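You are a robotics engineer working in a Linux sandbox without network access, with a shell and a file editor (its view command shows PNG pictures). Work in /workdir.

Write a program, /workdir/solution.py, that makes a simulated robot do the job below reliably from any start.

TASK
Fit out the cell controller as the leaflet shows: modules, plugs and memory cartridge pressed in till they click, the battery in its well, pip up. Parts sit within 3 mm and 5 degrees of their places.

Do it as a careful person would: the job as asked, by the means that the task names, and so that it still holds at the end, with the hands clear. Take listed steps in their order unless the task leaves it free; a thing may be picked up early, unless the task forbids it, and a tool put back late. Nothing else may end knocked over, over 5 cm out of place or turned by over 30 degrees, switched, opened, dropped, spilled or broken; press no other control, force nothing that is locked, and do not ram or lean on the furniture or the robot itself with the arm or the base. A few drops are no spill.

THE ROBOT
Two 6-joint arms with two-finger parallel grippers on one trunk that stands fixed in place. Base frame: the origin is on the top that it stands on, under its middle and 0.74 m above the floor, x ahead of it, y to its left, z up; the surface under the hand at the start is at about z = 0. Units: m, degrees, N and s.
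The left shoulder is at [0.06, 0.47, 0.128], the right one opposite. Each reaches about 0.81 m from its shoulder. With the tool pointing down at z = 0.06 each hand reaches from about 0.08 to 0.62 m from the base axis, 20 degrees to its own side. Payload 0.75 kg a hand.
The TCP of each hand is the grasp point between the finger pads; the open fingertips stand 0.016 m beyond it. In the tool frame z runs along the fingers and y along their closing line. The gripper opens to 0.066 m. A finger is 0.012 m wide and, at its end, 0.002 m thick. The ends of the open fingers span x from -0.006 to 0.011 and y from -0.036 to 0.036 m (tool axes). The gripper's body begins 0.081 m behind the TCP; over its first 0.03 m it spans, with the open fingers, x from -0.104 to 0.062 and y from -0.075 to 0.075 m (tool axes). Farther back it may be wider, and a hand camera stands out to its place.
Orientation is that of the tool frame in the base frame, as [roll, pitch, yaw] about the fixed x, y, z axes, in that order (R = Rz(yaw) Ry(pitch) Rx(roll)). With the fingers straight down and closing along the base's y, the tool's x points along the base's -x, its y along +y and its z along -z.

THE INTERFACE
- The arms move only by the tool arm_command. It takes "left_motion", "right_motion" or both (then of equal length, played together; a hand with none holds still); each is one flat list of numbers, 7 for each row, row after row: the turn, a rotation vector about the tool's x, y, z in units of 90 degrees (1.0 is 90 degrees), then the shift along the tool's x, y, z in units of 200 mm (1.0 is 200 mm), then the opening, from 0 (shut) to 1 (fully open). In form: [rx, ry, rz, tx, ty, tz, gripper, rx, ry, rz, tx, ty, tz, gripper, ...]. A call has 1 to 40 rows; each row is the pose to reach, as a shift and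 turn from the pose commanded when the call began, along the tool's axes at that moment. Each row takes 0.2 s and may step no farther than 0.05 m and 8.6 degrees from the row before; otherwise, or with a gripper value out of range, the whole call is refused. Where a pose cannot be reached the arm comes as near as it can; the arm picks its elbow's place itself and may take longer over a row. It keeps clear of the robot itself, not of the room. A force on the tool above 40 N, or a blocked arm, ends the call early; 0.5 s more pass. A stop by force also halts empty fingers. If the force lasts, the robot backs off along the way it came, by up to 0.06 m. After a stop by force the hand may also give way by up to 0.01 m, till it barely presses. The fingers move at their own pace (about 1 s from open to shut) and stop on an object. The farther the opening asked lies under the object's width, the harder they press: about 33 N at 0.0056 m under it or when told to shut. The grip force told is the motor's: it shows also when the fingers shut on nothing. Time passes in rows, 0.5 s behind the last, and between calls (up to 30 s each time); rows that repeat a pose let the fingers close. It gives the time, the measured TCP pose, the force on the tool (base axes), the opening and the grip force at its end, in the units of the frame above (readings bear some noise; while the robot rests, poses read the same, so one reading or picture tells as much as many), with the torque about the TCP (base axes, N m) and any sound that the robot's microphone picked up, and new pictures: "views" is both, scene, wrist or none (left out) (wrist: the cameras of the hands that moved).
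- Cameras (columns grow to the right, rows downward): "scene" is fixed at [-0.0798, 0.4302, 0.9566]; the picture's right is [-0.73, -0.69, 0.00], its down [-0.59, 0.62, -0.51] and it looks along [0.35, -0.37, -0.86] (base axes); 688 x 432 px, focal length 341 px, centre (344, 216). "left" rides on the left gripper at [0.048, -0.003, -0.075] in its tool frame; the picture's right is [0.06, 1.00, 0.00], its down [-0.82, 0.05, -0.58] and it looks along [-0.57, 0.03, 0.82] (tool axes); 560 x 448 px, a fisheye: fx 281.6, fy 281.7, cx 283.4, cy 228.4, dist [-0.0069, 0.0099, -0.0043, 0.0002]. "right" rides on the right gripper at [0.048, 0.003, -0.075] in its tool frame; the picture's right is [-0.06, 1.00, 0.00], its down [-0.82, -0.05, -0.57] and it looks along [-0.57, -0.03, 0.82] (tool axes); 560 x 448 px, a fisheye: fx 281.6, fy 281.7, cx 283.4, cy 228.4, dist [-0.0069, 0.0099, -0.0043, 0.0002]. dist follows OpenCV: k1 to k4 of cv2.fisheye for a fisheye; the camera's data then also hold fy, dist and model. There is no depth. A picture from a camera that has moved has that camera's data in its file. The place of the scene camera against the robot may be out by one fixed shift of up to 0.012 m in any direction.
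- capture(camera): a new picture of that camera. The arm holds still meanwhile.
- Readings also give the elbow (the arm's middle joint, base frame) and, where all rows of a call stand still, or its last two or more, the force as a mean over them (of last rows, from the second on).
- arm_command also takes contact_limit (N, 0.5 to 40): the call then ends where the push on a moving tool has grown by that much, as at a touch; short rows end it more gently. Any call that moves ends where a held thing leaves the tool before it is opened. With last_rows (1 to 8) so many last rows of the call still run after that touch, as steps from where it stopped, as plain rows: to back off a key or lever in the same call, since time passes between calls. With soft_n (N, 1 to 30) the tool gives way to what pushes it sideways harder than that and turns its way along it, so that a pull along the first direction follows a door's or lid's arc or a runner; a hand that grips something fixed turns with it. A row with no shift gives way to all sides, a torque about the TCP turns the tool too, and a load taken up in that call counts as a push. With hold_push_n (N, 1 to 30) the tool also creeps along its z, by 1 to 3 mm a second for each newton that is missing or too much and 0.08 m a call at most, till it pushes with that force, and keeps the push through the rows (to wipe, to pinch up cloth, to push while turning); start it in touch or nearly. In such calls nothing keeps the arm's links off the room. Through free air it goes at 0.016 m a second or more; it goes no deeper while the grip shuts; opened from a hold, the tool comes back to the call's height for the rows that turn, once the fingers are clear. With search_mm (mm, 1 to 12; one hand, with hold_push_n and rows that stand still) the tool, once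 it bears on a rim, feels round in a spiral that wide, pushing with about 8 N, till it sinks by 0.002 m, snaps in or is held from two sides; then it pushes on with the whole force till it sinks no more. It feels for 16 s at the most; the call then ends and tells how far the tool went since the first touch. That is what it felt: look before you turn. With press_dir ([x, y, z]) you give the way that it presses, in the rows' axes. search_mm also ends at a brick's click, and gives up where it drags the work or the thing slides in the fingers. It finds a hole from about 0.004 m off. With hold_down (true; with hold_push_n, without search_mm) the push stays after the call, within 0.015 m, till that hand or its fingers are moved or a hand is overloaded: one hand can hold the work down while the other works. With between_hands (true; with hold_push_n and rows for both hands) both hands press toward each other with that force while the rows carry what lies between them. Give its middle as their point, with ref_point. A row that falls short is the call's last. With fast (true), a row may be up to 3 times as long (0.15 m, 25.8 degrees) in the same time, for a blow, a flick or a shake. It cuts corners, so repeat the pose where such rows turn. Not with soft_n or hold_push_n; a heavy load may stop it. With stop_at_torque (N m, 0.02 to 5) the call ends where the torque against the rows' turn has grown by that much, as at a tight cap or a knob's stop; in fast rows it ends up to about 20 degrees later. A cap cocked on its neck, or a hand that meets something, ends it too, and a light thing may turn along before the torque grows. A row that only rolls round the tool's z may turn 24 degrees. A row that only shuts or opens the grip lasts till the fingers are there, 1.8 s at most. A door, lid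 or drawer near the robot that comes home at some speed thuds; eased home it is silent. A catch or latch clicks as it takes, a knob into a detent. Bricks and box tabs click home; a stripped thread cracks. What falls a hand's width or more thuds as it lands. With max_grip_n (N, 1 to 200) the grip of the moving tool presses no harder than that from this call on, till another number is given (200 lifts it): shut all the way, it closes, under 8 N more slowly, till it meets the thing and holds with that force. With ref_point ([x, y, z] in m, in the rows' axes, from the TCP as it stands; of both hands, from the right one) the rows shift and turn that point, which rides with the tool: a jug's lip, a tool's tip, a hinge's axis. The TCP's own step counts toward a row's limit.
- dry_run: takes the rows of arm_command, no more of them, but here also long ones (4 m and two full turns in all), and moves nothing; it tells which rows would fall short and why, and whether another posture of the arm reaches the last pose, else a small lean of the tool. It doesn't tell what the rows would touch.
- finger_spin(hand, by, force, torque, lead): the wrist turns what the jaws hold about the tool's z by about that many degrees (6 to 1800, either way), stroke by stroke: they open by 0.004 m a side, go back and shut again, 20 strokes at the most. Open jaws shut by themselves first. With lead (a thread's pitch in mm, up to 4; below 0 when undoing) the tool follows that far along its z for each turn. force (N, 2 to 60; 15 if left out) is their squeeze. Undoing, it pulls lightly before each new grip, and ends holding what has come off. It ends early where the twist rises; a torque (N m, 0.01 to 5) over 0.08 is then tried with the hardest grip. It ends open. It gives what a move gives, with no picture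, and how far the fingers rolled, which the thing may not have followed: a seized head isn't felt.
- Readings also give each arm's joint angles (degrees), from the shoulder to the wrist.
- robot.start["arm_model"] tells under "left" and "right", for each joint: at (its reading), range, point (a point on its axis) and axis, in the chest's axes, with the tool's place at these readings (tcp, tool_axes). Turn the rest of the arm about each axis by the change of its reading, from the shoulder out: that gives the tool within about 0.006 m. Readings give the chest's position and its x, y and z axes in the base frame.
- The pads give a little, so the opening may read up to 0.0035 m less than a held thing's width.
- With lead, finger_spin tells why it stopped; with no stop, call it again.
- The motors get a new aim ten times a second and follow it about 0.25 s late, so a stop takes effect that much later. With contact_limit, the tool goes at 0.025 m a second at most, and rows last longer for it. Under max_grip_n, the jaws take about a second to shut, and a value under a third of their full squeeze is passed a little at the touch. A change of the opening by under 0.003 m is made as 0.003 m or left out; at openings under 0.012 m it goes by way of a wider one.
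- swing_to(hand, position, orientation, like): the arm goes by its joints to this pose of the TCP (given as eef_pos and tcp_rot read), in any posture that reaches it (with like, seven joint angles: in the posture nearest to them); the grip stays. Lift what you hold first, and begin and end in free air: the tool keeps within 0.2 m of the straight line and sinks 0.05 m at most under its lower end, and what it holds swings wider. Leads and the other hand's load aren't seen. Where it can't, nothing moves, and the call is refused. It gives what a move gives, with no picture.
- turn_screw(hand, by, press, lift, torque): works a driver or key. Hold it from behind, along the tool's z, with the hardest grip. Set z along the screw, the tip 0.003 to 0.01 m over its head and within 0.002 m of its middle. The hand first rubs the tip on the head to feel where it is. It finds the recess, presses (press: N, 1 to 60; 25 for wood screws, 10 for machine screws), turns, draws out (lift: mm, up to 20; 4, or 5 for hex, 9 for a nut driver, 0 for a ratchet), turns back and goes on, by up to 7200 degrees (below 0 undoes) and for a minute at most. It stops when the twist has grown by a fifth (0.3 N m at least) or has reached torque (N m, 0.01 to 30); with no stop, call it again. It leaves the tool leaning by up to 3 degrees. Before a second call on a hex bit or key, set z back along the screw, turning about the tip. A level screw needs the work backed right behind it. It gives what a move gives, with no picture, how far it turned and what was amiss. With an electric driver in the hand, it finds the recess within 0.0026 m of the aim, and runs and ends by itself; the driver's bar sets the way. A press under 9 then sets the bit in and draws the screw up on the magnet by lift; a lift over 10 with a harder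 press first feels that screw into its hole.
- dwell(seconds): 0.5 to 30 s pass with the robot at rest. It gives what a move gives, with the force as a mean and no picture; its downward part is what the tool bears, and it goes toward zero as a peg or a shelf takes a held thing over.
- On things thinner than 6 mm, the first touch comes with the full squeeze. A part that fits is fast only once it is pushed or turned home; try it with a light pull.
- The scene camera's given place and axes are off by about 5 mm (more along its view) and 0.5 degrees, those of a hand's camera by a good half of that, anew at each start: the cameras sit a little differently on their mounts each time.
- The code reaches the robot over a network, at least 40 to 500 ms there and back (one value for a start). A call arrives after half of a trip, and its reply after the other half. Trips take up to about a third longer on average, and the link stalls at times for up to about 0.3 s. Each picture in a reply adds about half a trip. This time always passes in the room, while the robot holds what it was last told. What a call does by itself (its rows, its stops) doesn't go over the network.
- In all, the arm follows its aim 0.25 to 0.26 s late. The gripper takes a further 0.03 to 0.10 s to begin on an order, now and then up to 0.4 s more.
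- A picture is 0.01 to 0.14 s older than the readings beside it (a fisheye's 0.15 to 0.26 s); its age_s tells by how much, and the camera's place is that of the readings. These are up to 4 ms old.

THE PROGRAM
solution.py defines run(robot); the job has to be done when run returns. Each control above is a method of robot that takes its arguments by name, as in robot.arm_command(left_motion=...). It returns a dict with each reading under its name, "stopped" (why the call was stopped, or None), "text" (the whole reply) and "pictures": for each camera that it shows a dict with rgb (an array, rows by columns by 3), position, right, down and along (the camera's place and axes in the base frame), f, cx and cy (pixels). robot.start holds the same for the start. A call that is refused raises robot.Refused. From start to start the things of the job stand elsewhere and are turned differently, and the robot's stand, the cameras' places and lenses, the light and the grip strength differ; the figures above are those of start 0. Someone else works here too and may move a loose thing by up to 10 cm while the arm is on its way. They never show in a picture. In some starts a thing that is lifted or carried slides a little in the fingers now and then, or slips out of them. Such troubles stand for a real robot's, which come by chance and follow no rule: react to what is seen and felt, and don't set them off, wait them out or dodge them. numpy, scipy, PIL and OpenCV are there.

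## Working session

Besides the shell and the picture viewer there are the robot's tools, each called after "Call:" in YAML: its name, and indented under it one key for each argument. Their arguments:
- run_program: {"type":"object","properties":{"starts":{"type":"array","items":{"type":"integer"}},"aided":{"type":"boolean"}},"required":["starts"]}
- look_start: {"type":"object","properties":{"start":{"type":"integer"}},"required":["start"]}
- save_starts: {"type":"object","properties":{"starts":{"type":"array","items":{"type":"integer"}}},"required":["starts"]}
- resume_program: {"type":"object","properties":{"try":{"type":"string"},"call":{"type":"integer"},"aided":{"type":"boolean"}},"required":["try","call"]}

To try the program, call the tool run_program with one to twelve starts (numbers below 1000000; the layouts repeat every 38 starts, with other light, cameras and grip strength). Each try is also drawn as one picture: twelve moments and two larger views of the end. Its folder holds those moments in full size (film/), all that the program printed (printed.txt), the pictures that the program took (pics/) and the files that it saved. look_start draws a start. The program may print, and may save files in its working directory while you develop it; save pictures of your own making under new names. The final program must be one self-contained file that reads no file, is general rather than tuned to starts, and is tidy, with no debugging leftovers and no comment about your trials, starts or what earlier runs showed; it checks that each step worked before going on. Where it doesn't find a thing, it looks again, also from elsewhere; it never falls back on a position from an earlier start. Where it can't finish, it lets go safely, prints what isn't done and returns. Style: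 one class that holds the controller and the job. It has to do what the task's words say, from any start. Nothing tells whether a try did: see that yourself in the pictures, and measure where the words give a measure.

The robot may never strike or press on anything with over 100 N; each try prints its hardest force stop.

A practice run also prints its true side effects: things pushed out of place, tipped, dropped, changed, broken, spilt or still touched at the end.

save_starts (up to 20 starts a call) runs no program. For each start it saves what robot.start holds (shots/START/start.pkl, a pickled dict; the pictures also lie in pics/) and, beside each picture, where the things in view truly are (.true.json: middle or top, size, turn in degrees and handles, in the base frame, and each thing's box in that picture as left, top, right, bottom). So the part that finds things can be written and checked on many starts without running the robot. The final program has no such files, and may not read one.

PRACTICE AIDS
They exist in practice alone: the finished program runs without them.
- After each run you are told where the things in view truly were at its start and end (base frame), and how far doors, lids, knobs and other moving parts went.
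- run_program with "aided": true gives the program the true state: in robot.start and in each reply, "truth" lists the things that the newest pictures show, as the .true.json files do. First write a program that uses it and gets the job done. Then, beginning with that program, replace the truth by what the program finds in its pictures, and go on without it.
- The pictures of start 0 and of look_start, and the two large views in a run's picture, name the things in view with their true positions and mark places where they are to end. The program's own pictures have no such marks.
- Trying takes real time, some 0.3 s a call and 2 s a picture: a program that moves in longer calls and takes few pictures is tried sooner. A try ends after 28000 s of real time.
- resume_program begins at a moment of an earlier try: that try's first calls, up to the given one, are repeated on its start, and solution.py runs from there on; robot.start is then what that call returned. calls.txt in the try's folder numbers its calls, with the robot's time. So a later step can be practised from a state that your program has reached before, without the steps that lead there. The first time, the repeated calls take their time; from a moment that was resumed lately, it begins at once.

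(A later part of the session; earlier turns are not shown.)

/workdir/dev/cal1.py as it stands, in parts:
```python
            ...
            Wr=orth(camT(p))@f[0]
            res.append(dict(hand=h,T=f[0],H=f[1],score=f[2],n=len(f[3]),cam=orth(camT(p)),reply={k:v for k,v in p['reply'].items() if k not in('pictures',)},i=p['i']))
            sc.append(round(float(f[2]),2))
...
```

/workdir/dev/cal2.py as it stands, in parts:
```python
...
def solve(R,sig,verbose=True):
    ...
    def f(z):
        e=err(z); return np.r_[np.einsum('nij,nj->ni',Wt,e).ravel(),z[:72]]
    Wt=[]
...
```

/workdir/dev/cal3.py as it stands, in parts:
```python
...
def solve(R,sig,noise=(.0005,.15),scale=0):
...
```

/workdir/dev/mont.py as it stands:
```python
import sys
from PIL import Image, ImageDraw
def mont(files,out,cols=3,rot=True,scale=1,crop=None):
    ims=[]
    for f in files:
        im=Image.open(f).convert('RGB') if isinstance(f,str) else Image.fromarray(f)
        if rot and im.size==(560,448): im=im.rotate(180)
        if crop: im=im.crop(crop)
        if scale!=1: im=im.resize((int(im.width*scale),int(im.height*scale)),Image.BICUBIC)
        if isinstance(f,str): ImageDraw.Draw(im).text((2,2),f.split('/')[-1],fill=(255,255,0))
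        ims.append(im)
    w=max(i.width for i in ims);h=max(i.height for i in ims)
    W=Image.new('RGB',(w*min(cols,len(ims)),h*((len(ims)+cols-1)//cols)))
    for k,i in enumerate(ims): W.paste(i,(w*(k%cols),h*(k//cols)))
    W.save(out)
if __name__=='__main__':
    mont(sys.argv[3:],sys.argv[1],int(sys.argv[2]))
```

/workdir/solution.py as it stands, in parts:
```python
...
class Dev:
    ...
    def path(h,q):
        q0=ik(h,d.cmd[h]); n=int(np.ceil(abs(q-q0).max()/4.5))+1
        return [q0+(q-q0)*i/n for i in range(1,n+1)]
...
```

```bash
cd /workdir; mkdir -p src; cat > src/a_head.py <<'E'
"""Fits out the cell controller: modules, battery, cartridge and plugs, in the leaflet's order."""
import cv2
import numpy as np
from scipy.spatial.transform import Rotation

MM = 0.001
HANDS = ("left", "right")
X, Y, Z = np.eye(3)

# The arms. Joint angles are in degrees, with the right arm's signs.
SHOULDER = {"left": np.array([0.06, 0.47, 0.128]), "right": np.array([0.06, -0.47, 0.128])}
JOINT_AXES = (2, 1, 1, 0, 1, 0)
LINKS = np.array([(0, 0, 0), (0.05955, 0, 0.3), (0.3, 0, 0), (0, 0, 0), (0, 0, 0), (0.1997, 0, 0)])
FLANGE = np.array([[0, 0, 1.0], [0, 1, 0], [-1, 0, 0]])
DOWN = np.diag([-1.0, 1.0, -1.0])
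JOINT_MIN = np.array([-165, -70, 15, -110, 14, -168])
JOINT_MAX = np.array([165, 64, 160, 110, 121, 168])
SOFTNESS = np.array([0.2, 0.153, 0.127, 0.6, 0.3, 0.5])  # degrees per N m
FRICTION = np.array([0.11, 0.12, 0.38, 0.16, 0.2, 0.15])  # degrees of lag, unloaded
BACKLASH = np.array([0.02, 0.04, 0.1, 0.1, 0.09, 0.05])
# Spread of what is calibrated for each arm: joint offsets, camera mount, seat of the arm.
ARM_SPREAD = np.array([1.2, 0.7, 0.7, 3, 2, 4] + [2, 2.5, 4, 0.25, 0.25, 0.2] + [1, 1.5, 1, 0.3, 0.3, 0.01])
TWIST_UNIT = np.array([MM] * 3 + [np.pi / 180] * 3)

# The rack, in mm: x along the slots, y from the labels to the back, z up from the table.
SLOTS = {"power": -86.5, "processor": -37.5, "input": 2.5, "output": 33.5, "analogue": 64.5, "safety": 95.5}
SLOT_WIDTHS = (44, 44, 26, 26, 26, 26)
LABELS = ("light", "dark", "blue", "red", "green", "yellow")
RACK_TOP, RACK_FLOOR = 22.3, 12.2
# The step in red, green and blue on passing into an area of that colour.
STEPS = {"blue": (-1, 0, 1), "red": (1, -0.5, -0.5), "green": (-0.6, 1, -0.4), "yellow": (0.6, 0.4, -1),
         "light": (1, 1, 1), "dark": (-1, -1, -1), "metal": (1, -0.5, -0.5), "any": (0, 0, 0)}


def pose(position=(0, 0, 0), axes=np.eye(3)):
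    T = np.eye(4)
    T[:3, :3], T[:3, 3] = axes, position
    return T


def inv(T):
    return pose(-T[:3, :3].T @ T[:3, 3], T[:3, :3].T)


def apply(T, points):
    return points @ T[:3, :3].T + T[:3, 3]


def unit(v):
    return v / (np.linalg.norm(v, axis=-1, keepdims=True) + 1e-12)


def turn(axis, degrees):
    return cv2.Rodrigues(np.radians(degrees) * np.asarray(axis, float))[0]


def from_twist(twist):
    return pose(twist[:3], cv2.Rodrigues(np.asarray(twist[3:], float))[0])


def to_twist(T):
    return np.r_[T[:3, 3], Rotation.from_matrix(T[:3, :3]).as_rotvec()]


def adjoint(T):
    A = np.zeros((6, 6))
    A[:3, :3] = A[3:, 3:] = T[:3, :3]
    A[:3, 3:] = np.cross(T[:3, 3], T[:3, :3].T).T
    return A


def spread(sigmas, T=np.eye(4)):
    """Covariance of a twist, from its sigmas in mm and degrees along the axes of T."""
    A = adjoint(T) * (TWIST_UNIT * sigmas)
    return A @ A.T


def heading(v):
    return np.degrees(np.arctan2(v[1], v[0]))


def chain(q):
    """Joint points, joint axes and tool pose, from the shoulder."""
    point, R, points, axes = np.zeros(3), np.eye(3), [], []
    for axis, angle, link in zip(JOINT_AXES, q - (0, 0, 90, 0, 0, 0), LINKS):
        points.append(point)
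        axes.append(R[:, axis])
        R = R @ turn((X, Y, Z)[axis], angle)
        point = point + R @ link
    return np.array(points), np.array(axes), pose(point, R @ FLANGE)


def solve_joints(T):
    """Joint angles for a tool pose given from the shoulder; the arm stretches where that is too far."""
    wrist = T[:3, 3] - LINKS[5, 0] * T[:3, 2]
    out, far = np.hypot(*wrist[:2]), np.linalg.norm(wrist)
    upper, fore = np.linalg.norm(LINKS[1]), LINKS[2, 0]
    lean = np.arctan2(out, wrist[2]) - np.arccos(min(1, (upper ** 2 + far ** 2 - fore ** 2) / (2 * upper * far)))
    shoulder = np.degrees(lean - np.arctan2(LINKS[1, 0], LINKS[1, 2]))
    forearm = np.degrees(np.arctan2(out - upper * np.sin(lean), wrist[2] - upper * np.cos(lean)))
    M = (turn(Z, heading(wrist)) @ turn(Y, forearm - 90)).T @ T[:3, :3] @ FLANGE.T
    wrist_angles = np.arctan2(M[1, 0], -M[2, 0]), np.arccos(np.clip(M[0, 0], -1, 1)), np.arctan2(M[0, 1], M[0, 2])
    return np.r_[heading(wrist), shoulder, forearm - shoulder, np.degrees(wrist_angles)]


def outline(x0, x1, y0, y1, z, colour="any", step=4):
    """Edge samples round a rectangle given in mm: point, direction, way inward and colour step."""
    corners = np.array([(x0, y0, z), (x1, y0, z), (x1, y1, z), (x0, y1, z)], float)
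    return np.vstack([edge(a, b, np.cross(Z, b - a), colour, step) for a, b in zip(corners, np.roll(corners, -1, 0))])


def edge(a, b, inward, colour="any", step=4):
    length = np.linalg.norm(b - a)
    count = max(1, int((length - 2) / step))
    points = (a + b) / 2 + np.outer((np.arange(count) - (count - 1) / 2) * step, (b - a) / length)
    return np.c_[points * MM, np.tile(np.r_[unit(b - a), unit(inward), unit(np.array(STEPS[colour], float))], (count, 1))]


def box(x0, x1, y0, y1, z0, z1):
    return np.array([(x0, y0, z0), (x1, y1, z1)]) * MM


class Trouble(Exception):
    """A step has not worked."""


E
cat > src/b_arm.py <<'E'
class Fitter:
    def __init__(self, robot):
        self.robot = robot
        self.reply = robot.start
        self.random = np.random.default_rng(0)
        self.errors = {h: np.zeros(18) for h in HANDS}
        self.covariance = np.diag(np.r_[ARM_SPREAD, ARM_SPREAD, 100, 100, 20] ** 2)
        self.mount = {h: inv(self.told_pose(h)) @ self.told_camera(robot.start["pictures"][h]) for h in HANDS}
        self.reading = {h: self.told_joints(h) for h in HANDS}
        self.command = {h: self.reading[h].copy() for h in HANDS}
        self.way = {h: np.zeros(6) for h in HANDS}
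        self.lash = {h: np.zeros(6) for h in HANDS}
        self.opening = {h: 1.0 for h in HANDS}
        self.rack = None
        self.sightings = []

    # ---------------------------------------------------------------- where the arms are

    def told_pose(self, hand):
        axes = Rotation.from_euler("xyz", self.reply[hand + "_tcp_rot"], degrees=True).as_matrix()
        return pose(self.reply[hand + "_eef_pos"], axes)

    def told_joints(self, hand):
        return solve_joints(pose(-SHOULDER[hand]) @ self.told_pose(hand))

    @staticmethod
    def told_camera(picture):
        u, _, vt = np.linalg.svd(np.array([picture["right"], picture["down"], picture["along"]]).T)
        return pose(picture["position"], u @ vt)

    def seat(self, hand):
        return pose(SHOULDER[hand]) @ from_twist(self.errors[hand][12:] * TWIST_UNIT)

    def lens(self, hand):
        """The camera in the tool's frame."""
        return self.mount[hand] @ from_twist(self.errors[hand][6:12] * TWIST_UNIT)

    def joints(self, hand):
        """The true joint angles."""
        return self.reading[hand] + self.lash[hand] + self.errors[hand][:6]

    def tool(self, hand, q=None):
        return self.seat(hand) @ chain(self.joints(hand) if q is None else q)[2]

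    def joints_for(self, hand, T):
        return solve_joints(inv(self.seat(hand)) @ T)

    def within_reach(self, hand, q):
        read = q - self.errors[hand][:6]
        return bool(np.all(read > JOINT_MIN) and np.all(read < JOINT_MAX))

    # ---------------------------------------------------------------- moving

    def take(self, reply):
        self.reply = reply
        for hand in HANDS:
            now = self.told_joints(hand)
            self.lash[hand] = np.clip(self.lash[hand] - (now - self.reading[hand]), -BACKLASH, BACKLASH)
            self.reading[hand] = now
        return reply

    def order_for(self, hand, q, way, force=np.zeros(3)):
        """The joint command that brings the soft joints to q, moving that way and pressing with that force."""
        points, axes, T = chain(q)
        loads = ((7.8, (points[1] + points[2]) / 2, 2), (7.4, (points[2] + points[4]) / 2, 3),
                 (8.8, T[:3, 3] - 0.11 * T[:3, 2], 6))
        torque = (np.cross(T[:3, 3] - points, -force) * axes).sum(1)
        for weight, centre, carriers in loads:
            torque[:carriers] += (np.cross(centre - points, -weight * Z) * axes).sum(1)[:carriers]
        lag = FRICTION + BACKLASH + np.array([0, 0.09, 0, 0, 0, 0]) * abs(torque)
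        return q - self.errors[hand][:6] - SOFTNESS * torque + lag * way

    def send(self, hand, orders, **options):
        """Plays joint commands as rows; only the last call of a long series takes the picture."""
        views = options.pop("views", "none")
        for first in range(0, len(orders), 40):
            part = orders[first:first + 40]
            back = inv(chain(self.command[hand])[2])
            rows = []
            for order in part:
                twist = to_twist(back @ chain(order)[2])
                rows += [*twist[3:] / (np.pi / 2), *twist[:3] / 0.2, self.opening[hand]]
            options[hand + "_motion"] = [float(v) for v in rows]
            self.take(self.robot.arm_command(views=views if first + 40 >= len(orders) else "none", **options))
            self.command[hand] = part[-1]
            if self.reply["stopped"]:
                self.command[hand] = self.order_for(hand, self.joints(hand), 0)
                break
        return self.reply

    def follow(self, hand, path, speed=1.0, **options):
        """Moves along a dense list of joint angles that begins where the arm is, easing to a halt."""
        poses = [chain(q)[2] for q in path]
        steps = np.array([to_twist(inv(a) @ b) for a, b in zip(poses, poses[1:])])
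        cost = np.maximum(np.linalg.norm(steps[:, :3], axis=1) / 0.034, np.linalg.norm(steps[:, 3:], axis=1) / 0.115)
        length = np.r_[0, np.cumsum(cost / speed + 1e-9)]
        marks = np.linspace(0, 1, int(np.ceil(length[-1] + 0.5)) + 1)[1:]
        marks = np.r_[marks[:-1], 1 - 0.5 * marks[0], 1 - 0.15 * marks[0], 1, 1] * length[-1]
        orders, anchor = [], path[0]
        for q in np.array([np.interp(marks, length, column) for column in np.transpose(path)]).T:
            moved = abs(q - anchor) > 0.06
            self.way[hand] = np.where(moved, np.sign(q - anchor), self.way[hand])
            anchor = np.where(moved, q, anchor)
            orders.append(self.order_for(hand, q, self.way[hand]))
        return self.send(hand, orders, **options)

    def line(self, hand, start, end, count=12):
        twist = to_twist(inv(start) @ end)
        return [self.joints_for(hand, start @ from_twist(twist * s)) for s in np.linspace(0, 1, count + 1)]

    def slide(self, hand, T, speed=0.5, **options):
        return self.follow(hand, self.line(hand, self.tool(hand), T), speed, **options)

    def settle(self, hand, T, tolerance=0.6 * MM, tries=4, **options):
        """Works off what friction has left of the way to T."""
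        goal = self.joints_for(hand, T)
        for _ in range(tries):
            off = to_twist(inv(self.tool(hand)) @ T)
            if np.linalg.norm(off[:3]) < tolerance and np.linalg.norm(off[3:]) * 0.06 < tolerance:
                return True
            miss = goal - self.joints(hand)
            way = np.where(abs(miss) > 0.06, np.sign(miss), self.way[hand])
            slack = self.order_for(hand, goal, way) - self.order_for(hand, goal, self.way[hand])
            order = self.command[hand] + np.where(abs(miss) > 0.06, miss, 0) + 0.8 * slack
            self.way[hand] = way
            self.send(hand, [(self.command[hand] + order) / 2, order], **options)
        return False

    def resume_control(self, hand):
        """Gives the arm an absolute aim where it stands, so that its command is known again."""
        self.command[hand] = self.order_for(hand, self.joints(hand), 0)
        T = pose(SHOULDER[hand]) @ chain(self.command[hand])[2]
        angles = Rotation.from_matrix(T[:3, :3]).as_euler("xyz", degrees=True)
        self.take(self.robot.swing_to(hand=hand, position=T[:3, 3].tolist(), orientation=angles.tolist()))
        self.way[hand] = np.zeros(6)

E
cat > src/c_eye.py <<'E'
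    # ---------------------------------------------------------------- pictures

    def picture(self, hand):
        """The hand's newest picture, with the arm's state."""
        shots = self.reply.get("pictures") or {}
        view = dict(shots.pop(hand) if hand in shots else self.robot.capture(camera=hand)["pictures"][hand])
        view.update(hand=hand, reading=self.reading[hand] + self.lash[hand], width=self.reply[hand + "_grip_width"])
        view["smooth"] = cv2.GaussianBlur(view["rgb"].astype(np.float32), (0, 0), 0.7)
        view["open"] = self.unhidden(view)
        return view

    def unhidden(self, view):
        m = cv2.morphologyEx((cv2.GaussianBlur(view["rgb"], (0, 0), 1.5).max(-1) < 38).astype(np.uint8), cv2.MORPH_OPEN, np.ones((7, 7)))
        n, l = cv2.connectedComponents(m)
        keep = set(np.r_[l[0], l[-1], l[:, 0], l[:, -1]]) - {0}
        return cv2.dilate(np.isin(l, list(keep)).astype(np.uint8), np.ones((11, 11))) == 0

    def camera(self, view):
        hand = view["hand"]
        return self.tool(hand, view["reading"] + self.errors[hand][:6]) @ self.lens(hand)

    @staticmethod
    def project(view, points):
        """Pixels of points given in the camera's frame."""
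        radius = np.hypot(points[..., 0], points[..., 1]) + 1e-12
        angle = np.arctan2(radius, points[..., 2])
        bent = angle * np.polyval(np.r_[view["dist"][::-1], 1], angle ** 2) / radius
        return points[..., :2] * bent[..., None] * (view["f"], view["fy"]) + (view["cx"], view["cy"])

    @staticmethod
    def look_up(image, pixels):
        """Values of an image at pixels; nought outside."""
        column, row = np.moveaxis(np.rint(pixels).astype(int), -1, 0)
        inside = (column >= 0) & (row >= 0) & (column < image.shape[1]) & (row < image.shape[0])
        values = image[row * inside, column * inside]
        values[~inside] = 0
        return values

    def flatten(self, view, image, T, xs, ys):
        """The image as it would lie on the plane z = 0 of T, which is given from the camera."""
        x, y = np.meshgrid(xs, ys)
        pixels = self.project(view, apply(T, np.stack([x, y, 0 * x], -1))).astype(np.float32)
        return cv2.remap(image, pixels[..., 0], pixels[..., 1], cv2.INTER_LINEAR)

    @staticmethod
    def shaded(points, eye, boxes):
        """Which points the boxes hide from the eye."""
        ray = unit(eye - points) + 1e-9
        near = (boxes[None, :, 0] + 0.1 * MM - points[:, None]) / ray[:, None]
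        far = (boxes[None, :, 1] - 0.1 * MM - points[:, None]) / ray[:, None]
        enter, leave = np.minimum(near, far).max(-1), np.maximum(near, far).min(-1)
        return ((leave > enter) & (leave > 0)).any(1)

    def edge_candidates(self, view, pixels, normals, steps, reach):
        """The strongest edges across each sample: their offsets in pixels and their quality."""
        offsets = np.arange(-reach - 1.5, reach + 1.51, 0.5)
        profile = 0
        for side in (-1.5, 0, 1.5):
            at = pixels[:, None] + offsets[:, None] * normals[:, None] + side * normals[:, None, ::-1] * (1, -1)
            profile = profile + cv2.remap(view["smooth"], *np.float32(np.moveaxis(at, -1, 0)), cv2.INTER_CUBIC) / 3
        slope = np.log(np.maximum(profile, 0) + 12)
        slope = slope[:, 2:] - slope[:, :-2]
        slope = np.where(steps.any(1)[:, None], (slope * steps[:, None]).sum(-1), np.linalg.norm(slope, axis=-1))
        before, peak, after = slope[:, :-2], slope[:, 1:-1], slope[:, 2:]
        offsets = offsets[2:-2] + 0.25 * (before - after) / np.minimum(before - 2 * peak + after, -1e-9)
        strength = np.where((peak >= before) & (peak > after) & (peak > 0), peak, 0)
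        best = np.argsort(-strength, 1)[:, :4]
        strength = np.take_along_axis(strength, best, 1)
        quality = strength ** 2 / (strength ** 2 + 0.03 ** 2) * (0.5 + 0.5 * strength / (strength[:, :1] + 1e-9))
        return np.take_along_axis(offsets, best, 1), quality

    def fit(self, view, start, edges, solids, covariance, guesses=60):
        """Fits a model's edges to the picture, from the pose start (given from the camera) with that covariance.

        solids: (pose from the model, boxes) of what may hide edges.
        Returns the pose, the picture's information on it, and the share of the edges that were met."""
        prior, root, moved = np.linalg.inv(covariance), np.linalg.cholesky(covariance), np.zeros(6)
        for coarse in (True, False, False):
            T = start @ from_twist(moved)
            eye = inv(T)[:3, 3]
            shown = edges(eye) if callable(edges) else edges
            shown = shown[self.look_up(view["open"], self.project(view, apply(T, shown[:, :3])))]
            for place, boxes in solids:
                shown = shown[~self.shaded(apply(inv(place), shown[:, :3]), apply(inv(place), eye), boxes)]
            if len(shown) < 12:
                return start, np.zeros((6, 6)), 0.0
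            points = shown[:, :3]
            pixels = self.project(view, apply(T, points))
            rates = np.stack([self.project(view, apply(T, points + 1e-5 * d)) - pixels for d in (X, Y, Z)], -1) / 1e-5
            normals = unit(np.einsum("nij,nj->ni", rates, shown[:, 3:6]))[:, ::-1] * (-1, 1)
            rates = np.einsum("ni,nij->nj", normals, rates)
            side = np.where((rates * shown[:, 6:9]).sum(1) < 0, -1, 1)[:, None]
            J = np.c_[rates, np.cross(points, rates)] * side
            reach = np.clip(np.ceil(2.5 * np.linalg.norm(J @ root, axis=1).mean()), 3, 14) if coarse else 3
            offsets, quality = self.edge_candidates(view, pixels, normals * side, shown[:, 9:], reach)
            tries = self.random.normal(size=(guesses if coarse else 1, 6)) @ root.T
            tries[0] = 0
            products = (J[:, :, None] * J[:, None]).reshape(-1, 36)
            for width in (3, 3, 2, 2, 2, 1.4, 1.4, 1, 1) if coarse else (1, 1, 0.7, 0.7):
                miss = offsets - (tries @ J.T)[..., None]
                match = quality * np.exp(-0.5 * (miss / width) ** 2)
                weight = 0.25 / width ** 2 / (match.sum(-1) + 0.15)
                information = ((match.sum(-1) * weight) @ products).reshape(-1, 6, 6)
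                pull = ((match * miss).sum(-1) * weight) @ J - (tries + moved) @ prior
                tries = tries + 1.3 * np.linalg.solve(information + prior, pull[..., None])[..., 0]
            best = np.argmax(match.max(-1).sum(1) - ((tries + moved) @ prior * (tries + moved)).sum(1))
            moved = moved + tries[best]
        return start @ from_twist(moved), information[best], match[best].max(-1).mean()

    # ---------------------------------------------------------------- the rack, and calibration on it

    def rack_model(self):
        edges = [outline(-139.5, 139.5, -55.2, 50.2, 3, "metal", 8), outline(-115.8, 115.8, -41.5, 33.4, RACK_TOP, step=8)]
        boxes = [box(-115.8, 115.8, -41.5, -26.7, 0, 20.2), box(-115.8, 115.8, 26.7, 33.4, 0, 20.2),
                 box(-115.8, 115.8, -41.5, -28.5, 0, RACK_TOP), box(-115.8, 115.8, 28.5, 33.4, 0, RACK_TOP)]
        wall = -115.8
        for x, width, label in zip(SLOTS.values(), SLOT_WIDTHS, LABELS):
            left, right = x - width / 2 - 0.7, x + width / 2 + 0.7
            edges += [outline(left + 1.7, right - 1.7, -38.5, -30.5, RACK_TOP, label),
                      outline(left, right, -26.7, 26.7, 20.2, step=8), outline(left, right, -26.7, 26.7, RACK_FLOOR, step=8),
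                      outline(x - 6.9, x + 6.9, 7.4, 15.1, 19.3)]
            boxes += [box(wall, left, -27, 27, 0, 20.2), box(wall + 1.2, left - 1.2, -27, 27, 0, RACK_TOP)]
            wall = right
        boxes += [box(wall, 115.8, -27, 27, 0, 20.2), box(wall + 1.2, 115.8, -27, 27, 0, RACK_TOP)]
        return np.vstack(edges), np.array(boxes)

    def label_rows(self, view, guess, reach, count):
        """Places near the guess where blue, red, green and yellow lie in a row, as poses of the rack from the camera."""
        middle = pose(np.array([49, -34.5, RACK_TOP]) * MM)
        plane = guess @ middle
        xs, ys = np.arange(-reach - 0.07, reach + 0.07, 0.002), np.arange(-reach - 0.02, reach + 0.02, 0.002)
        flat = self.flatten(view, view["smooth"], plane, xs, ys) + 4
        r, g, b = np.moveaxis(flat / flat.sum(-1, keepdims=True), -1, 0)
        maps = [cv2.blur(np.clip(m, 0, 0.15), (9, 3)) for m in (b - g, r - g, g - np.maximum(r, b), np.minimum(r, g) - b)]
        shapes = [(yaw, size) for yaw in range(-20, 21, 2) for size in (0.9, 0.95, 1, 1.05, 1.1)]
        scores = np.ones((len(shapes),) + r.shape, np.float32)
        for score, (yaw, size) in zip(scores, shapes):
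            for i, m in enumerate(maps):
                shift = turn(Z, yaw)[:2, 0] * size * 15.5 * (1.5 - i)
                score *= cv2.warpAffine(m, np.c_[np.eye(2), shift], m.shape[::-1]) + 0.003
        best = scores.max(0)
        for _ in range(count):
            _, top, _, (column, row) = cv2.minMaxLoc(best)
            if top < 0.04 ** 4:
                return
            yaw, size = shapes[scores[:, row, column].argmax()]
            cv2.circle(best, (column, row), 15, 0, -1)
            place = apply(plane, np.array([xs[column], ys[row], 0])) / size
            yield pose(place, plane[:3, :3] @ turn(Z, yaw)) @ inv(middle)

    def search_rack(self, view, guess, reach, count=1):
        """Finds the rack by its labels, then by all its edges."""
        edges, boxes = self.rack_model()
        labels = edges[(abs(edges[:, 1] + 0.0345) < 0.0045) & (edges[:, 2] > 0.021) & edges[:, 9:].any(1)]
        middle = pose(np.array([49, -34.5, RACK_TOP]) * MM)
        found = []
        for T in self.label_rows(view, guess, reach, count):
            loose = spread([4, 4, 8, 3, 3, 3], middle)
            for part in (labels[labels[:, 0] > -0.012], labels, edges, edges):
                T, information, score = self.fit(view, T, part, [(pose(), boxes)], loose)
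                loose = np.linalg.inv(information / 6 + np.linalg.inv(spread([4, 4, 8, 3, 3, 3], middle)))
            found.append((T, information, score))
        return max(found, key=lambda f: f[2], default=(None, None, 0))

    def camera_rates(self, hand, q):
        """The camera's pose, and its twist for a change of each calibrated figure and of the rack's place."""
        points, axes, T = chain(q)
        local = T @ self.lens(hand)
        back, camera = adjoint(inv(local)), self.seat(hand) @ local
        J = np.zeros((6, 39))
        first = 18 * HANDS.index(hand)
        J[:, first:first + 18] = np.hstack([back @ np.c_[np.cross(points, axes), axes].T * TWIST_UNIT[3],
                                            np.diag(TWIST_UNIT), back * TWIST_UNIT])
        J[:, 36:] = -(adjoint(inv(camera) @ self.rack) * TWIST_UNIT)[:, [0, 1, 5]]
        return camera, J

    def calibrate(self, view, T, information):
        """Adds a sighting of the rack and fits both arms' errors and the rack's place to all sightings."""
        A = adjoint(T)
        noise = A @ np.linalg.inv(information + np.eye(6)) @ A.T + spread([0.5, 0.5, 0.5, 0.15, 0.15, 0.15])
        self.sightings.append((view["hand"], view["reading"], T, np.linalg.inv(noise)))
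        prior = 1 / np.r_[ARM_SPREAD, ARM_SPREAD, 1e3, 1e3, 1e3] ** 2
        for step in range(3):
            H, pull = np.diag(prior), -prior * np.r_[self.errors["left"], self.errors["right"], 0, 0, 0]
            for hand, reading, seen, weight in self.sightings:
                camera, J = self.camera_rates(hand, reading + self.errors[hand][:6])
                miss = to_twist(inv(camera) @ self.rack @ inv(seen))
                weight = weight / (1 + miss @ weight @ miss / 12) if step else weight
                H, pull = H + J.T @ weight @ J, pull + J.T @ weight @ miss
            change = np.linalg.solve(H, pull)
            self.errors = {"left": self.errors["left"] + change[:18], "right": self.errors["right"] + change[18:36]}
            self.rack = self.rack @ pose(np.r_[change[36:38] * MM, 0], turn(Z, change[38]))
        self.covariance = np.linalg.inv(H)

E
cat > dev/devbase.py <<'E'

import pickle, time
np.set_printoptions(precision=3, suppress=True, linewidth=200)
class Spy:
    def __init__(s, robot):
        s.r = robot; s.start = robot.start; s.Refused = robot.Refused; s.log = []; s.n = 0
    def __getattr__(s, name):
        def f(**kw):
            s.n += 1
            r = getattr(s.r, name)(**kw)
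            s.log.append((name, kw, {k: v for k, v in r.items() if k != 'pictures'}))
            return r
        return f
LOG = open('log.txt', 'w')
def say(*a):
    print(*a, file=LOG, flush=True)
E
cat > dev/e5.py <<'E'
class Exp(Fitter):
    def picture(s, hand, tag=''):
        v = Fitter.picture(s, hand)
        s.views.append(dict({k: x for k, x in v.items() if k not in ('smooth', 'open')}, tag=tag, n=s.robot.n, truth=s.robot.log[-1][2].get('truth'),
                            readings={h: s.reading[h] + s.lash[h] for h in HANDS}, widths={h: s.reply[h + '_grip_width'] for h in HANDS}))
        return v
    def jpath(s, h, q):
        return list(np.linspace(s.joints(h), q, 25))
    def down(s, p, yaw=0, pitch=0):
        return pose(p, turn(Z, yaw) @ turn(Y, -pitch) @ DOWN)
    def go(s, h, T, **kw):
        q = s.joints_for(h, T)
        s.follow(h, s.jpath(h, q), **kw)
    def park(s, h):
        sg = 1 if h == 'left' else -1
        s.go(h, s.down([0.27, 0.5 * sg, 0.25], 0))
    def ok(s, h, q, zmin=0.08):
        T = s.tool(h, q); B = apply(T, s.body)
        lf = s.TR['leaflet']; a = np.radians(lf['yaw'] + 90); u = np.array([np.cos(a), np.sin(a), 0]); v = np.cross(Z, u)
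        d = B - lf['centre']
        hit = (abs(d @ v) < 0.25) & (abs(d @ u) < 0.096 - 0.36 * B[:, 2] + 0.04)
        return s.within_reach(h, q) and B[:, 2].min() > zmin and not hit.any() and np.hypot(B[:, 0], B[:, 1]).min() > 0.07
    def aimed(s, h, target, dist, lean, az, spin, ray=(-0.2, 0, 0.98)):
        R = turn(Z, az) @ turn(Y, -lean) @ turn(Z, spin) @ DOWN
        d = R @ unit(np.array(ray))
        return pose(target - dist * d - R @ s.lens(h)[:3, 3], R)
    def calib(s, h, n):
        for i in range(n):
            best = None
            for _ in range(300):
                r = s.random.uniform
                T = s.aimed(h, apply(s.rack, np.array([0.03, -0.01, 0.02])), r(0.17, 0.3), r(0, 40), r(-180, 180), r(-180, 180), (r(-.2, 0.1), r(-.15, .15), 1))
                q = s.joints_for(h, T)
                if not s.ok(h, q): continue
                cam, J = s.camera_rates(h, q)
                gain = np.linalg.slogdet(np.eye(6) + np.linalg.inv(spread([.7, .7, .7, .2, .2, .2])) @ J @ s.covariance @ J.T)[1]
                val = gain - abs(q - s.joints(h)).max() / 200
                if (best is None or val > best[0]) and all(s.ok(h, k) for k in s.jpath(h, q)[2::2]): best = (val, q, gain)
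            s.follow(h, s.jpath(h, best[1]), views='wrist')
            v = s.picture(h, 'cal'); t = time.process_time()
            g = inv(s.camera(v)) @ s.rack
            T, I, sc = s.search_rack(v, g, 0.05)
            if sc > 0.5: s.calibrate(v, T, I)
            say('cal', h, 'gain %.1f score %.2f' % (best[2], sc), None if T is None else to_twist(T @ inv(g)) / TWIST_UNIT, s.errors[h][:9], '%.2f' % (time.process_time() - t), s.reply['t'], s.reply['stopped'])
    def setup(s):
        s.views = []
        s.TR = {t['name']: t for t in s.robot.start['truth']}
        s.body = np.array([[x, y, z] for x in (-.104, -.02, .062) for y in (-.075, 0, .075) for z in (-.081, -.14)] + [[0, .036, .016], [0, -.036, .016]])
        for h in HANDS:
            s.resume_control(h)
        for h in HANDS:
            T = s.tool(h); T[0, 3] = 0.25; T[2, 3] = 0.27
            s.slide(h, T, 1.0)
        s.park('right')
        s.go('left', s.down([0.2, 0.1, 0.24], 0, 8), views='wrist')
        v = s.picture('left', 'first'); cam = s.camera(v)
        T, I, sc = s.search_rack(v, inv(cam) @ pose([0.24, 0, 0], turn(Z, -90)), 0.16, 3)
        W = cam @ T; s.rack = pose([W[0, 3], W[1, 3], 0], turn(Z, heading(W[:3, 0])))
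        s.calibrate(v, T, I); say('first', sc, s.rack[:2, 3], heading(s.rack[:3, 0]))
        s.calib('left', 8); s.park('left'); s.calib('right', 8)
        print('rack', s.rack[:2, 3], round(heading(s.rack[:3, 0]), 1), len(s.sightings), s.reply['t'])
    def dump(s):
        pickle.dump(dict(views=s.views, errors=s.errors, rack=s.rack, mount=s.mount, log=s.robot.log, TR=s.TR, start=s.robot.start), open('data.pkl', 'wb'))
E
cat > dev/e5run.py <<'E'
def run(robot):
    s = Exp(Spy(robot))
    try:
        s.setup()
        h = 'right'
        for k in range(6):
            r = s.random.uniform
            p = apply(s.rack, np.array([r(-.09, .09), 0, .17])); T = s.down(p, -90 + r(-3, 3) + 180 * (k % 2))
            s.go(h, T)
            for dz in (0.05, 0.015, 0.01):
                T = pose([r(-1, 1) * MM, r(-1, 1) * MM, -dz]) @ T
                s.slide(h, T, 0.5 if dz > .02 else .15); es = [to_twist(inv(T) @ s.tool(h)) / TWIST_UNIT]
                for i in range(3 if dz > .02 else 0):
                    s.settle(h, T, 0.2 * MM, 1); es.append(to_twist(inv(T) @ s.tool(h)) / TWIST_UNIT)
                say('settle', dz, *[e.round(1) for e in es])
            s.slide(h, pose([0, 0, .08]) @ T)
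        s.park('right')
        # fingers
        s.go('left', s.down([0.25, 0.3, 0.1], 0, -30))
        for o in (1, .8, .6, .4, .2, 0, 1):
            s.opening['left'] = o; s.send('left', [s.command['left']] * 6, views='wrist'); s.picture('left', 'fingers')
        p = np.array([0.22, 0.1, 0.15])
        for yaw in (0, -90, -180):
            s.go('left', s.down(p, yaw, 0))
            for dy, z, pit in ((-0.16, 0.14, 65), (-0.13, 0.25, 45)):
                s.go('right', s.down([0.22, 0.1 + dy, z], 90, pit), views='wrist'); s.picture('right', 'hand')
                say(s.reply['stopped'], s.joints('right'))
        s.park('right')
        s.go('left', s.down([0.16, 0.14, 0.12], -140, 45), views='wrist'); s.picture('left', 'pole')
        s.go('left', s.down([0.25, 0.3, 0.2], 110, 10), views='wrist'); s.picture('left', 'foot')
    finally:
        s.dump()
E
cat src/a_head.py src/b_arm.py src/c_eye.py dev/devbase.py dev/e5.py dev/e5run.py > solution.py; python3 -c "
import ast;ast.parse(open('solution.py').read())"
```

```text
(no output)
```

Call:
run_program:
  starts: [1]
  aided: true

```text
start 1: the program ran to its end; ended at 303 s after 94 calls; force stops 0; side effects: none; picture: runs/008_start1/film.png
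truly, at the start (base frame, m): backup battery middle [0.118, 0.17, 0.013], turned -84.0 degrees; power module middle [0.35, 0.156, 0.022], turned -74.0 degrees; processor module middle [0.43, 0.332, 0.022], turned -140.0 degrees; input module middle [0.284, 0.252, 0.013], turned 108.0 degrees; output module middle [0.287, -0.261, 0.013], turned 150.0 degrees; analogue module middle [0.407, -0.375, 0.013], turned 20.0 degrees; safety module middle [0.401, -0.189, 0.013], turned 74.0 degrees; blue terminal plug middle [0.393, -0.273, 0.007], turned 173.0 degrees; red terminal plug middle [0.253, 0.133, 0.007], turned 151.0 degrees; green terminal plug middle [0.124, -0.351, 0.007], turned -166.0 degrees; yellow terminal plug middle [0.329, -0.464, 0.007], turned -9.0 degrees; orange supply plug middle [0.358, 0.282, 0.007], turned 57.0 degrees; memory cartridge middle [0.183, 0.244, 0.006], turned 109.0 degrees; leaflet middle [0.569, -0.033, 0.133], turned -92.0 degrees
truly, at the end (base frame, m): backup battery middle [0.118, 0.17, 0.013], turned -84.0 degrees; power module middle [0.35, 0.156, 0.022], turned -74.0 degrees; processor module middle [0.43, 0.332, 0.022], turned -140.0 degrees; input module middle [0.284, 0.252, 0.013], turned 108.0 degrees; output module middle [0.287, -0.261, 0.013], turned 150.0 degrees; analogue module middle [0.407, -0.375, 0.013], turned 20.0 degrees; safety module middle [0.401, -0.189, 0.013], turned 74.0 degrees; blue terminal plug middle [0.393, -0.273, 0.007], turned 173.0 degrees; red terminal plug middle [0.253, 0.133, 0.007], turned 151.0 degrees; green terminal plug middle [0.124, -0.351, 0.007], turned -166.0 degrees; yellow terminal plug middle [0.329, -0.464, 0.007], turned -9.0 degrees; orange supply plug middle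 [0.358, 0.282, 0.007], turned 57.0 degrees; memory cartridge middle [0.183, 0.244, 0.006], turned 109.0 degrees
rack [ 0.295 -0.075] -91.2 17 107.4
```

```bash
cd /workdir; cat runs/008_start1/log.txt; python3 - <<'E'
import sys; sys.path.insert(0,'dev')
from mont import mont
import pickle
D=pickle.load(open('runs/008_start1/data.pkl','rb'))
mont([v['rgb'] for v in D['views'] if v['tag'] in('hand','pole','foot')]+[D['views'][-9]['rgb']],'tmp/m.png',3,scale=1.1)
E
```

```text
first 0.705842096675412 [ 0.312 -0.067] -88.01903260610655
cal left gain 20.5 score 0.73 [ 4.253  1.319  6.908  0.149 -0.428 -0.663] [-0.    -0.116 -0.345  0.305 -2.449  0.094 -1.486 -0.223  0.406] 0.16 19.3 None
cal left gain 10.2 score 0.73 [ 2.636 -2.775  1.292 -0.165 -0.717 -0.303] [-0.    -0.068 -0.589  0.563 -2.121  0.357 -1.513  0.66  -0.461] 0.17 28.2 None
cal left gain 6.5 score 0.81 [-0.488  0.876 -0.463  0.148 -0.423 -0.149] [-0.    -0.201 -0.402  0.686 -2.187  0.455 -1.393  0.857 -0.857] 0.17 32.2 None
cal left gain 5.6 score 0.75 [ 4.549  1.193 -1.089 -0.003 -0.419 -0.327] [-0.    -0.197 -0.332  0.574 -2.206  0.362 -1.653  0.972 -1.013] 0.23 38.9 None
cal left gain 4.8 score 0.77 [-0.31   1.346  1.067  0.368  0.283  0.206] [-0.    -0.23  -0.377  0.554 -2.16   0.39  -1.661  0.809 -1.051] 0.16 41.9 None
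cal left gain 3.6 score 0.77 [ 0.704 -1.573 -0.516 -0.36  -0.047 -0.258] [ 0.    -0.274 -0.383  0.557 -2.153  0.386 -1.638  0.846 -0.959] 0.22 46.4 None
cal left gain 3.7 score 0.75 [-3.621  1.579 -0.397  0.022  0.653  0.14 ] [ 0.    -0.297 -0.384  0.571 -2.173  0.433 -1.426  0.594 -0.622] 0.18 53.5 None
cal left gain 3.1 score 0.73 [-3.56  -1.546 -0.079 -0.301  0.638  0.101] [-0.    -0.315 -0.406  0.562 -2.172  0.485 -1.321  0.6   -0.404] 0.20 56.8 None
cal right gain 32.9 score 0.73 [ 6.938  6.547 21.524  1.457 -1.208 -1.762] [-1.77   0.113  0.115  0.676  2.234  0.336  0.089 -0.005 -3.012] 0.18 68.3 None
cal right gain 18.1 score 0.74 [-0.054  2.832  4.119  0.667 -0.223 -0.036] [-1.504  0.112  0.246  0.577  2.032  0.469 -0.079 -0.847 -4.874] 0.23 75.5 None
cal right gain 10.0 score 0.77 [ 1.261  2.72   2.35   0.212 -0.113 -0.234] [-1.555  0.09   0.185  0.627  2.118  0.468 -0.378 -1.987 -4.844] 0.12 82.4 None
cal right gain 6.1 score 0.74 [-0.879  0.771  0.899  0.167  0.063 -0.156] [-1.577  0.089  0.21   0.683  2.125  0.511 -0.355 -2.099 -5.088] 0.14 86.4 None
cal right gain 5.5 score 0.77 [-1.323 -1.006 -0.816 -0.266  0.442  0.136] [-1.521  0.128  0.236  0.659  2.085  0.592 -0.313 -1.974 -5.028] 0.19 94.3 None
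cal right gain 4.4 score 0.73 [ 0.681  1.044  0.257  0.118  0.012 -0.034] [-1.527  0.184  0.189  0.641  2.092  0.59  -0.408 -2.102 -5.151] 0.18 98.2 None
cal right gain 3.8 score 0.75 [-0.081 -1.798 -1.819 -0.159 -0.166  0.285] [-1.508  0.167  0.286  0.666  2.053  0.603 -0.356 -1.931 -5.31 ] 0.25 104.5 None
cal right gain 3.1 score 0.78 [ 0.524  0.347 -0.53   0.305 -0.095 -0.045] [-1.513  0.149  0.313  0.692  2.072  0.609 -0.365 -1.847 -5.432] 0.18 107.4 None
settle 0.05 [-0.3 -1.1  0.2 -0.2  0.2 -0. ] [-0.1  0.4  0.8 -0.  -0.   0.1] [-0.1 -0.1 -0.6  0.3 -0.1  0.1] [-0.1  0.6  0.7  0.1  0.   0. ]
settle 0.015 [-0.4 -0.2  0.7  0.1 -0.   0.1]
settle 0.01 [-0.5 -0.2  0.3  0.   0.  -0. ]
settle 0.05 [ 0.7 -0.4  0.9 -0.1  0.1 -0.2] [ 0.7  0.3  1.9 -0.2  0.1  0.3] [-0.4  0.2 -0.3 -0.   0.1  0.1] [-0.5  0.2 -0.3 -0.   0.1 -0. ]
settle 0.015 [ 0.6  0.4  0.2  0.   0.1 -0. ]
settle 0.01 [ 0.6  0.6  0.6  0.   0.1 -0.1]
settle 0.05 [ 0.9 -0.8  0.4  0.1  0.  -0. ] [-0.4 -0.5  1.5 -0.  -0.3 -0.1] [-0.3 -0.4  1.2  0.4  0.  -0.1] [-0.9  1.4 -0.  -0.1  0.1  0.5]
settle 0.015 [-0.7 -0.3  0.7 -0.  -0.1  0. ]
settle 0.01 [-0.7 -0.7  1.3  0.  -0.2 -0.3]
settle 0.05 [-0.  -0.3  0.3  0.1  0.  -0. ] [ 1.1  1.6  2.3 -0.4  0.3 -0.3] [ 0.2 -0.1  0.2  0.1  0.2  0.3] [-2.  -1.3 -1.   0.4 -0.4  0.1]
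settle 0.015 [ 0.2  1.   0.9  0.1 -0.2 -0.1]
settle 0.01 [ 0.5  0.4  0.3 -0.1 -0.3  0.1]
settle 0.05 [-0.8  0.   1.  -0.1  0.1  0.1] [ 0.1  0.5  0.7  0.1 -0.3  0.1] [ 0.1 -0.5  1.9  0.2 -0.3  0. ] [-0.4 -0.5 -0.1  0.1  0.2  0. ]
settle 0.015 [-0.8 -0.5  1.5 -0.1 -0.2  0.1]
settle 0.01 [ 0.4 -0.7  0.9  0.1 -0.2 -0.1]
settle 0.05 [ 0.4  0.7  2.2 -0.   0.4 -0. ] [-0.6 -0.2  1.3 -0.2 -0.1 -0.1] [-0.7 -0.4 -2.6  0.1 -0.5  0. ] [ 0.3 -1.1 -2.3  0.2 -0.3  0.5]
settle 0.015 [ 0.7  0.4 -0.2  0.   0.1  0. ]
settle 0.01 [ 0.3  0.9  0.4 -0.1 -0.1 -0.2]
None [  55.       0.111  132.957  110.899   33.816 -130.596]
None [ 61.438  -3.208 101.155  29.206  44.759 -42.539]
None [  54.861    0.307  132.928  110.605   34.242 -130.907]
None [ 61.46   -3.108 101.117  29.383  44.788 -42.812]
None [  54.867    0.444  133.061  111.31    34.138 -131.416]
None [ 61.413  -3.301 101.351  29.195  44.648 -42.239]
```

View /workdir/tmp/m.png

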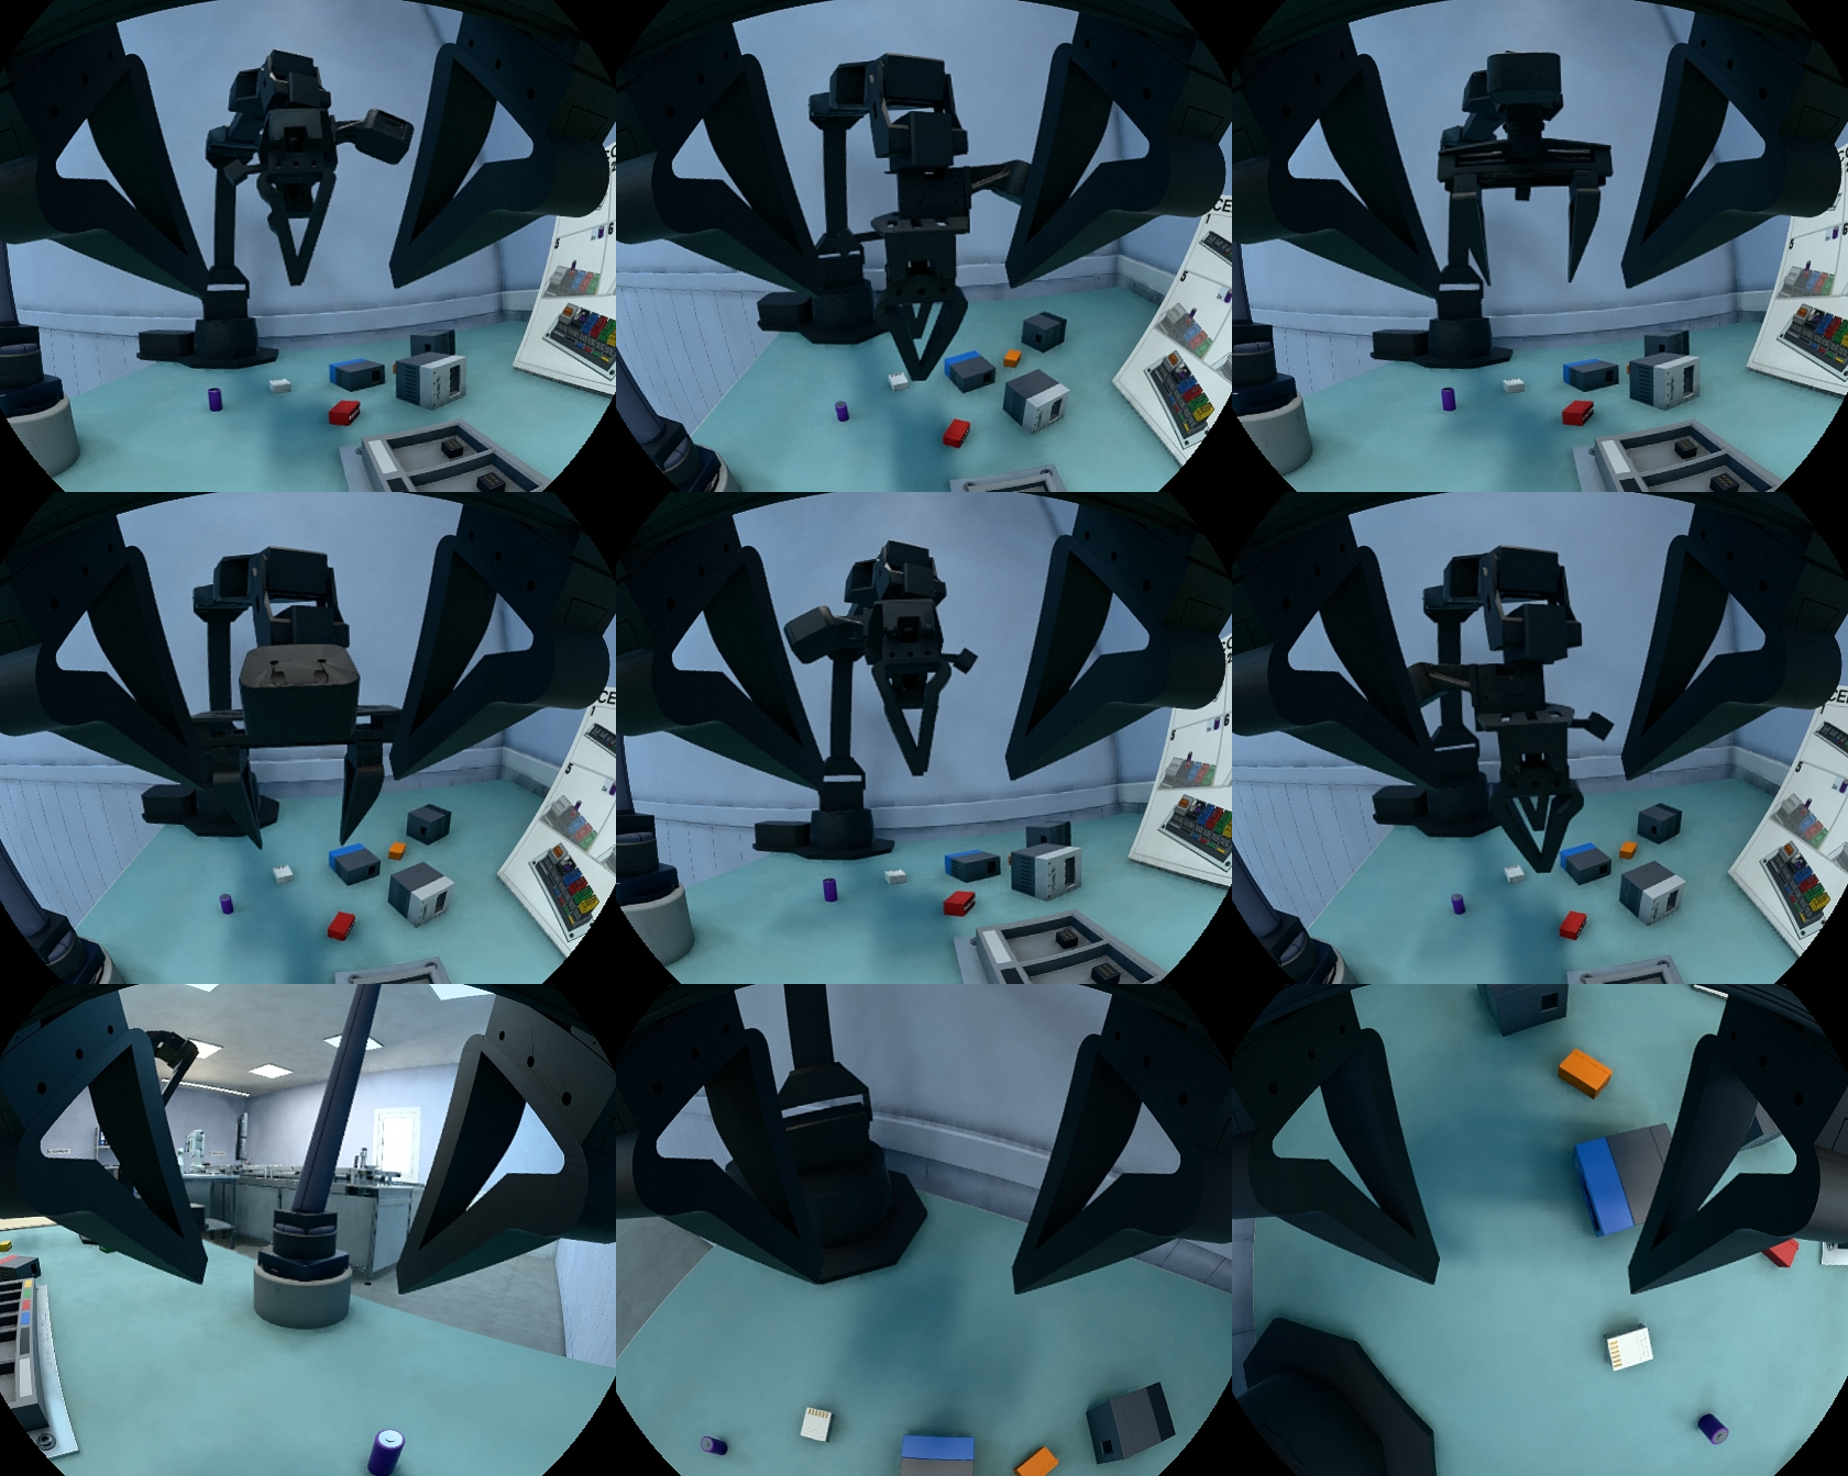

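```bash
cd /workdir; cat > dev/off.py <<'E'
import sys, pickle, time, glob, json
SRC=sorted(glob.glob('/workdir/src/*.py'))
exec(''.join(open(f).read() for f in SRC))
np.set_printoptions(precision=3, suppress=True, linewidth=200)
class FakeRobot:
    def __init__(s,start): s.start=start
def load(run):
    D=pickle.load(open(run+'/data.pkl','rb'))
    s=Fitter(FakeRobot(D['start'])); s.errors=D['errors']; s.rack=D['rack']; s.D=D
    return s,D['views']
def save(name,rgb): cv2.imwrite(name,np.ascontiguousarray(np.clip(rgb,0,255).astype(np.uint8)[...,::-1]))
def grid(im,xs,ys,step,label=2):
    im=np.ascontiguousarray(np.clip(im,0,255).astype(np.uint8))
    for k in range(int(np.ceil(min(xs)/step)),int(max(xs)/step)+1):
        c=int(np.argmin(abs(xs-k*step))); im[::3,c]=(255,255,0) if k else (255,0,0)
        if k%label==0: cv2.putText(im,'%d'%round(k*step*1000),(c-8,10),0,.33,(255,255,255))
    for k in range(int(np.ceil(min(ys)/step)),int(max(ys)/step)+1):
        c=int(np.argmin(abs(ys-k*step))); im[c,::3]=(255,255,0) if k else (255,0,0)
        if k%label==0: cv2.putText(im,'%d'%round(k*step*1000),(0,c+3),0,.33,(255,255,255))
    return im
E
python3 - <<'E'
exec(open('dev/off.py').read())
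s,V=load('runs/008_start1')
H=[v for v in V if v['tag']=='hand']
ims=[]
xs=np.arange(-.13,.13,.0004); ys=np.arange(-.25,.03,.0004)
for v,R,off in ((H[0],np.array([X,Z,-Y]).T,(0,0,0)),(H[0],np.array([X,Z,-Y]).T,(0,-.034,0)),(H[2],np.array([Y,Z,X]).T,(0,0,0))):
    Tl=s.tool('left',v['readings']['left']+s.errors['left'][:6])
    print(apply(inv(Tl),s.camera(v)[:3,3]))
    T=inv(s.camera(v))@Tl@pose(off,R)
    im=255*(s.flatten(v,v['rgb'],T,xs,ys)/255.)**.55
    ims.append(grid(im,xs,ys,.01))
save('tmp/m.png',np.hstack(ims))
E
```

```text
[ 0.004 -0.253  0.025]
[ 0.004 -0.253  0.025]
[-0.256 -0.001  0.024]
```

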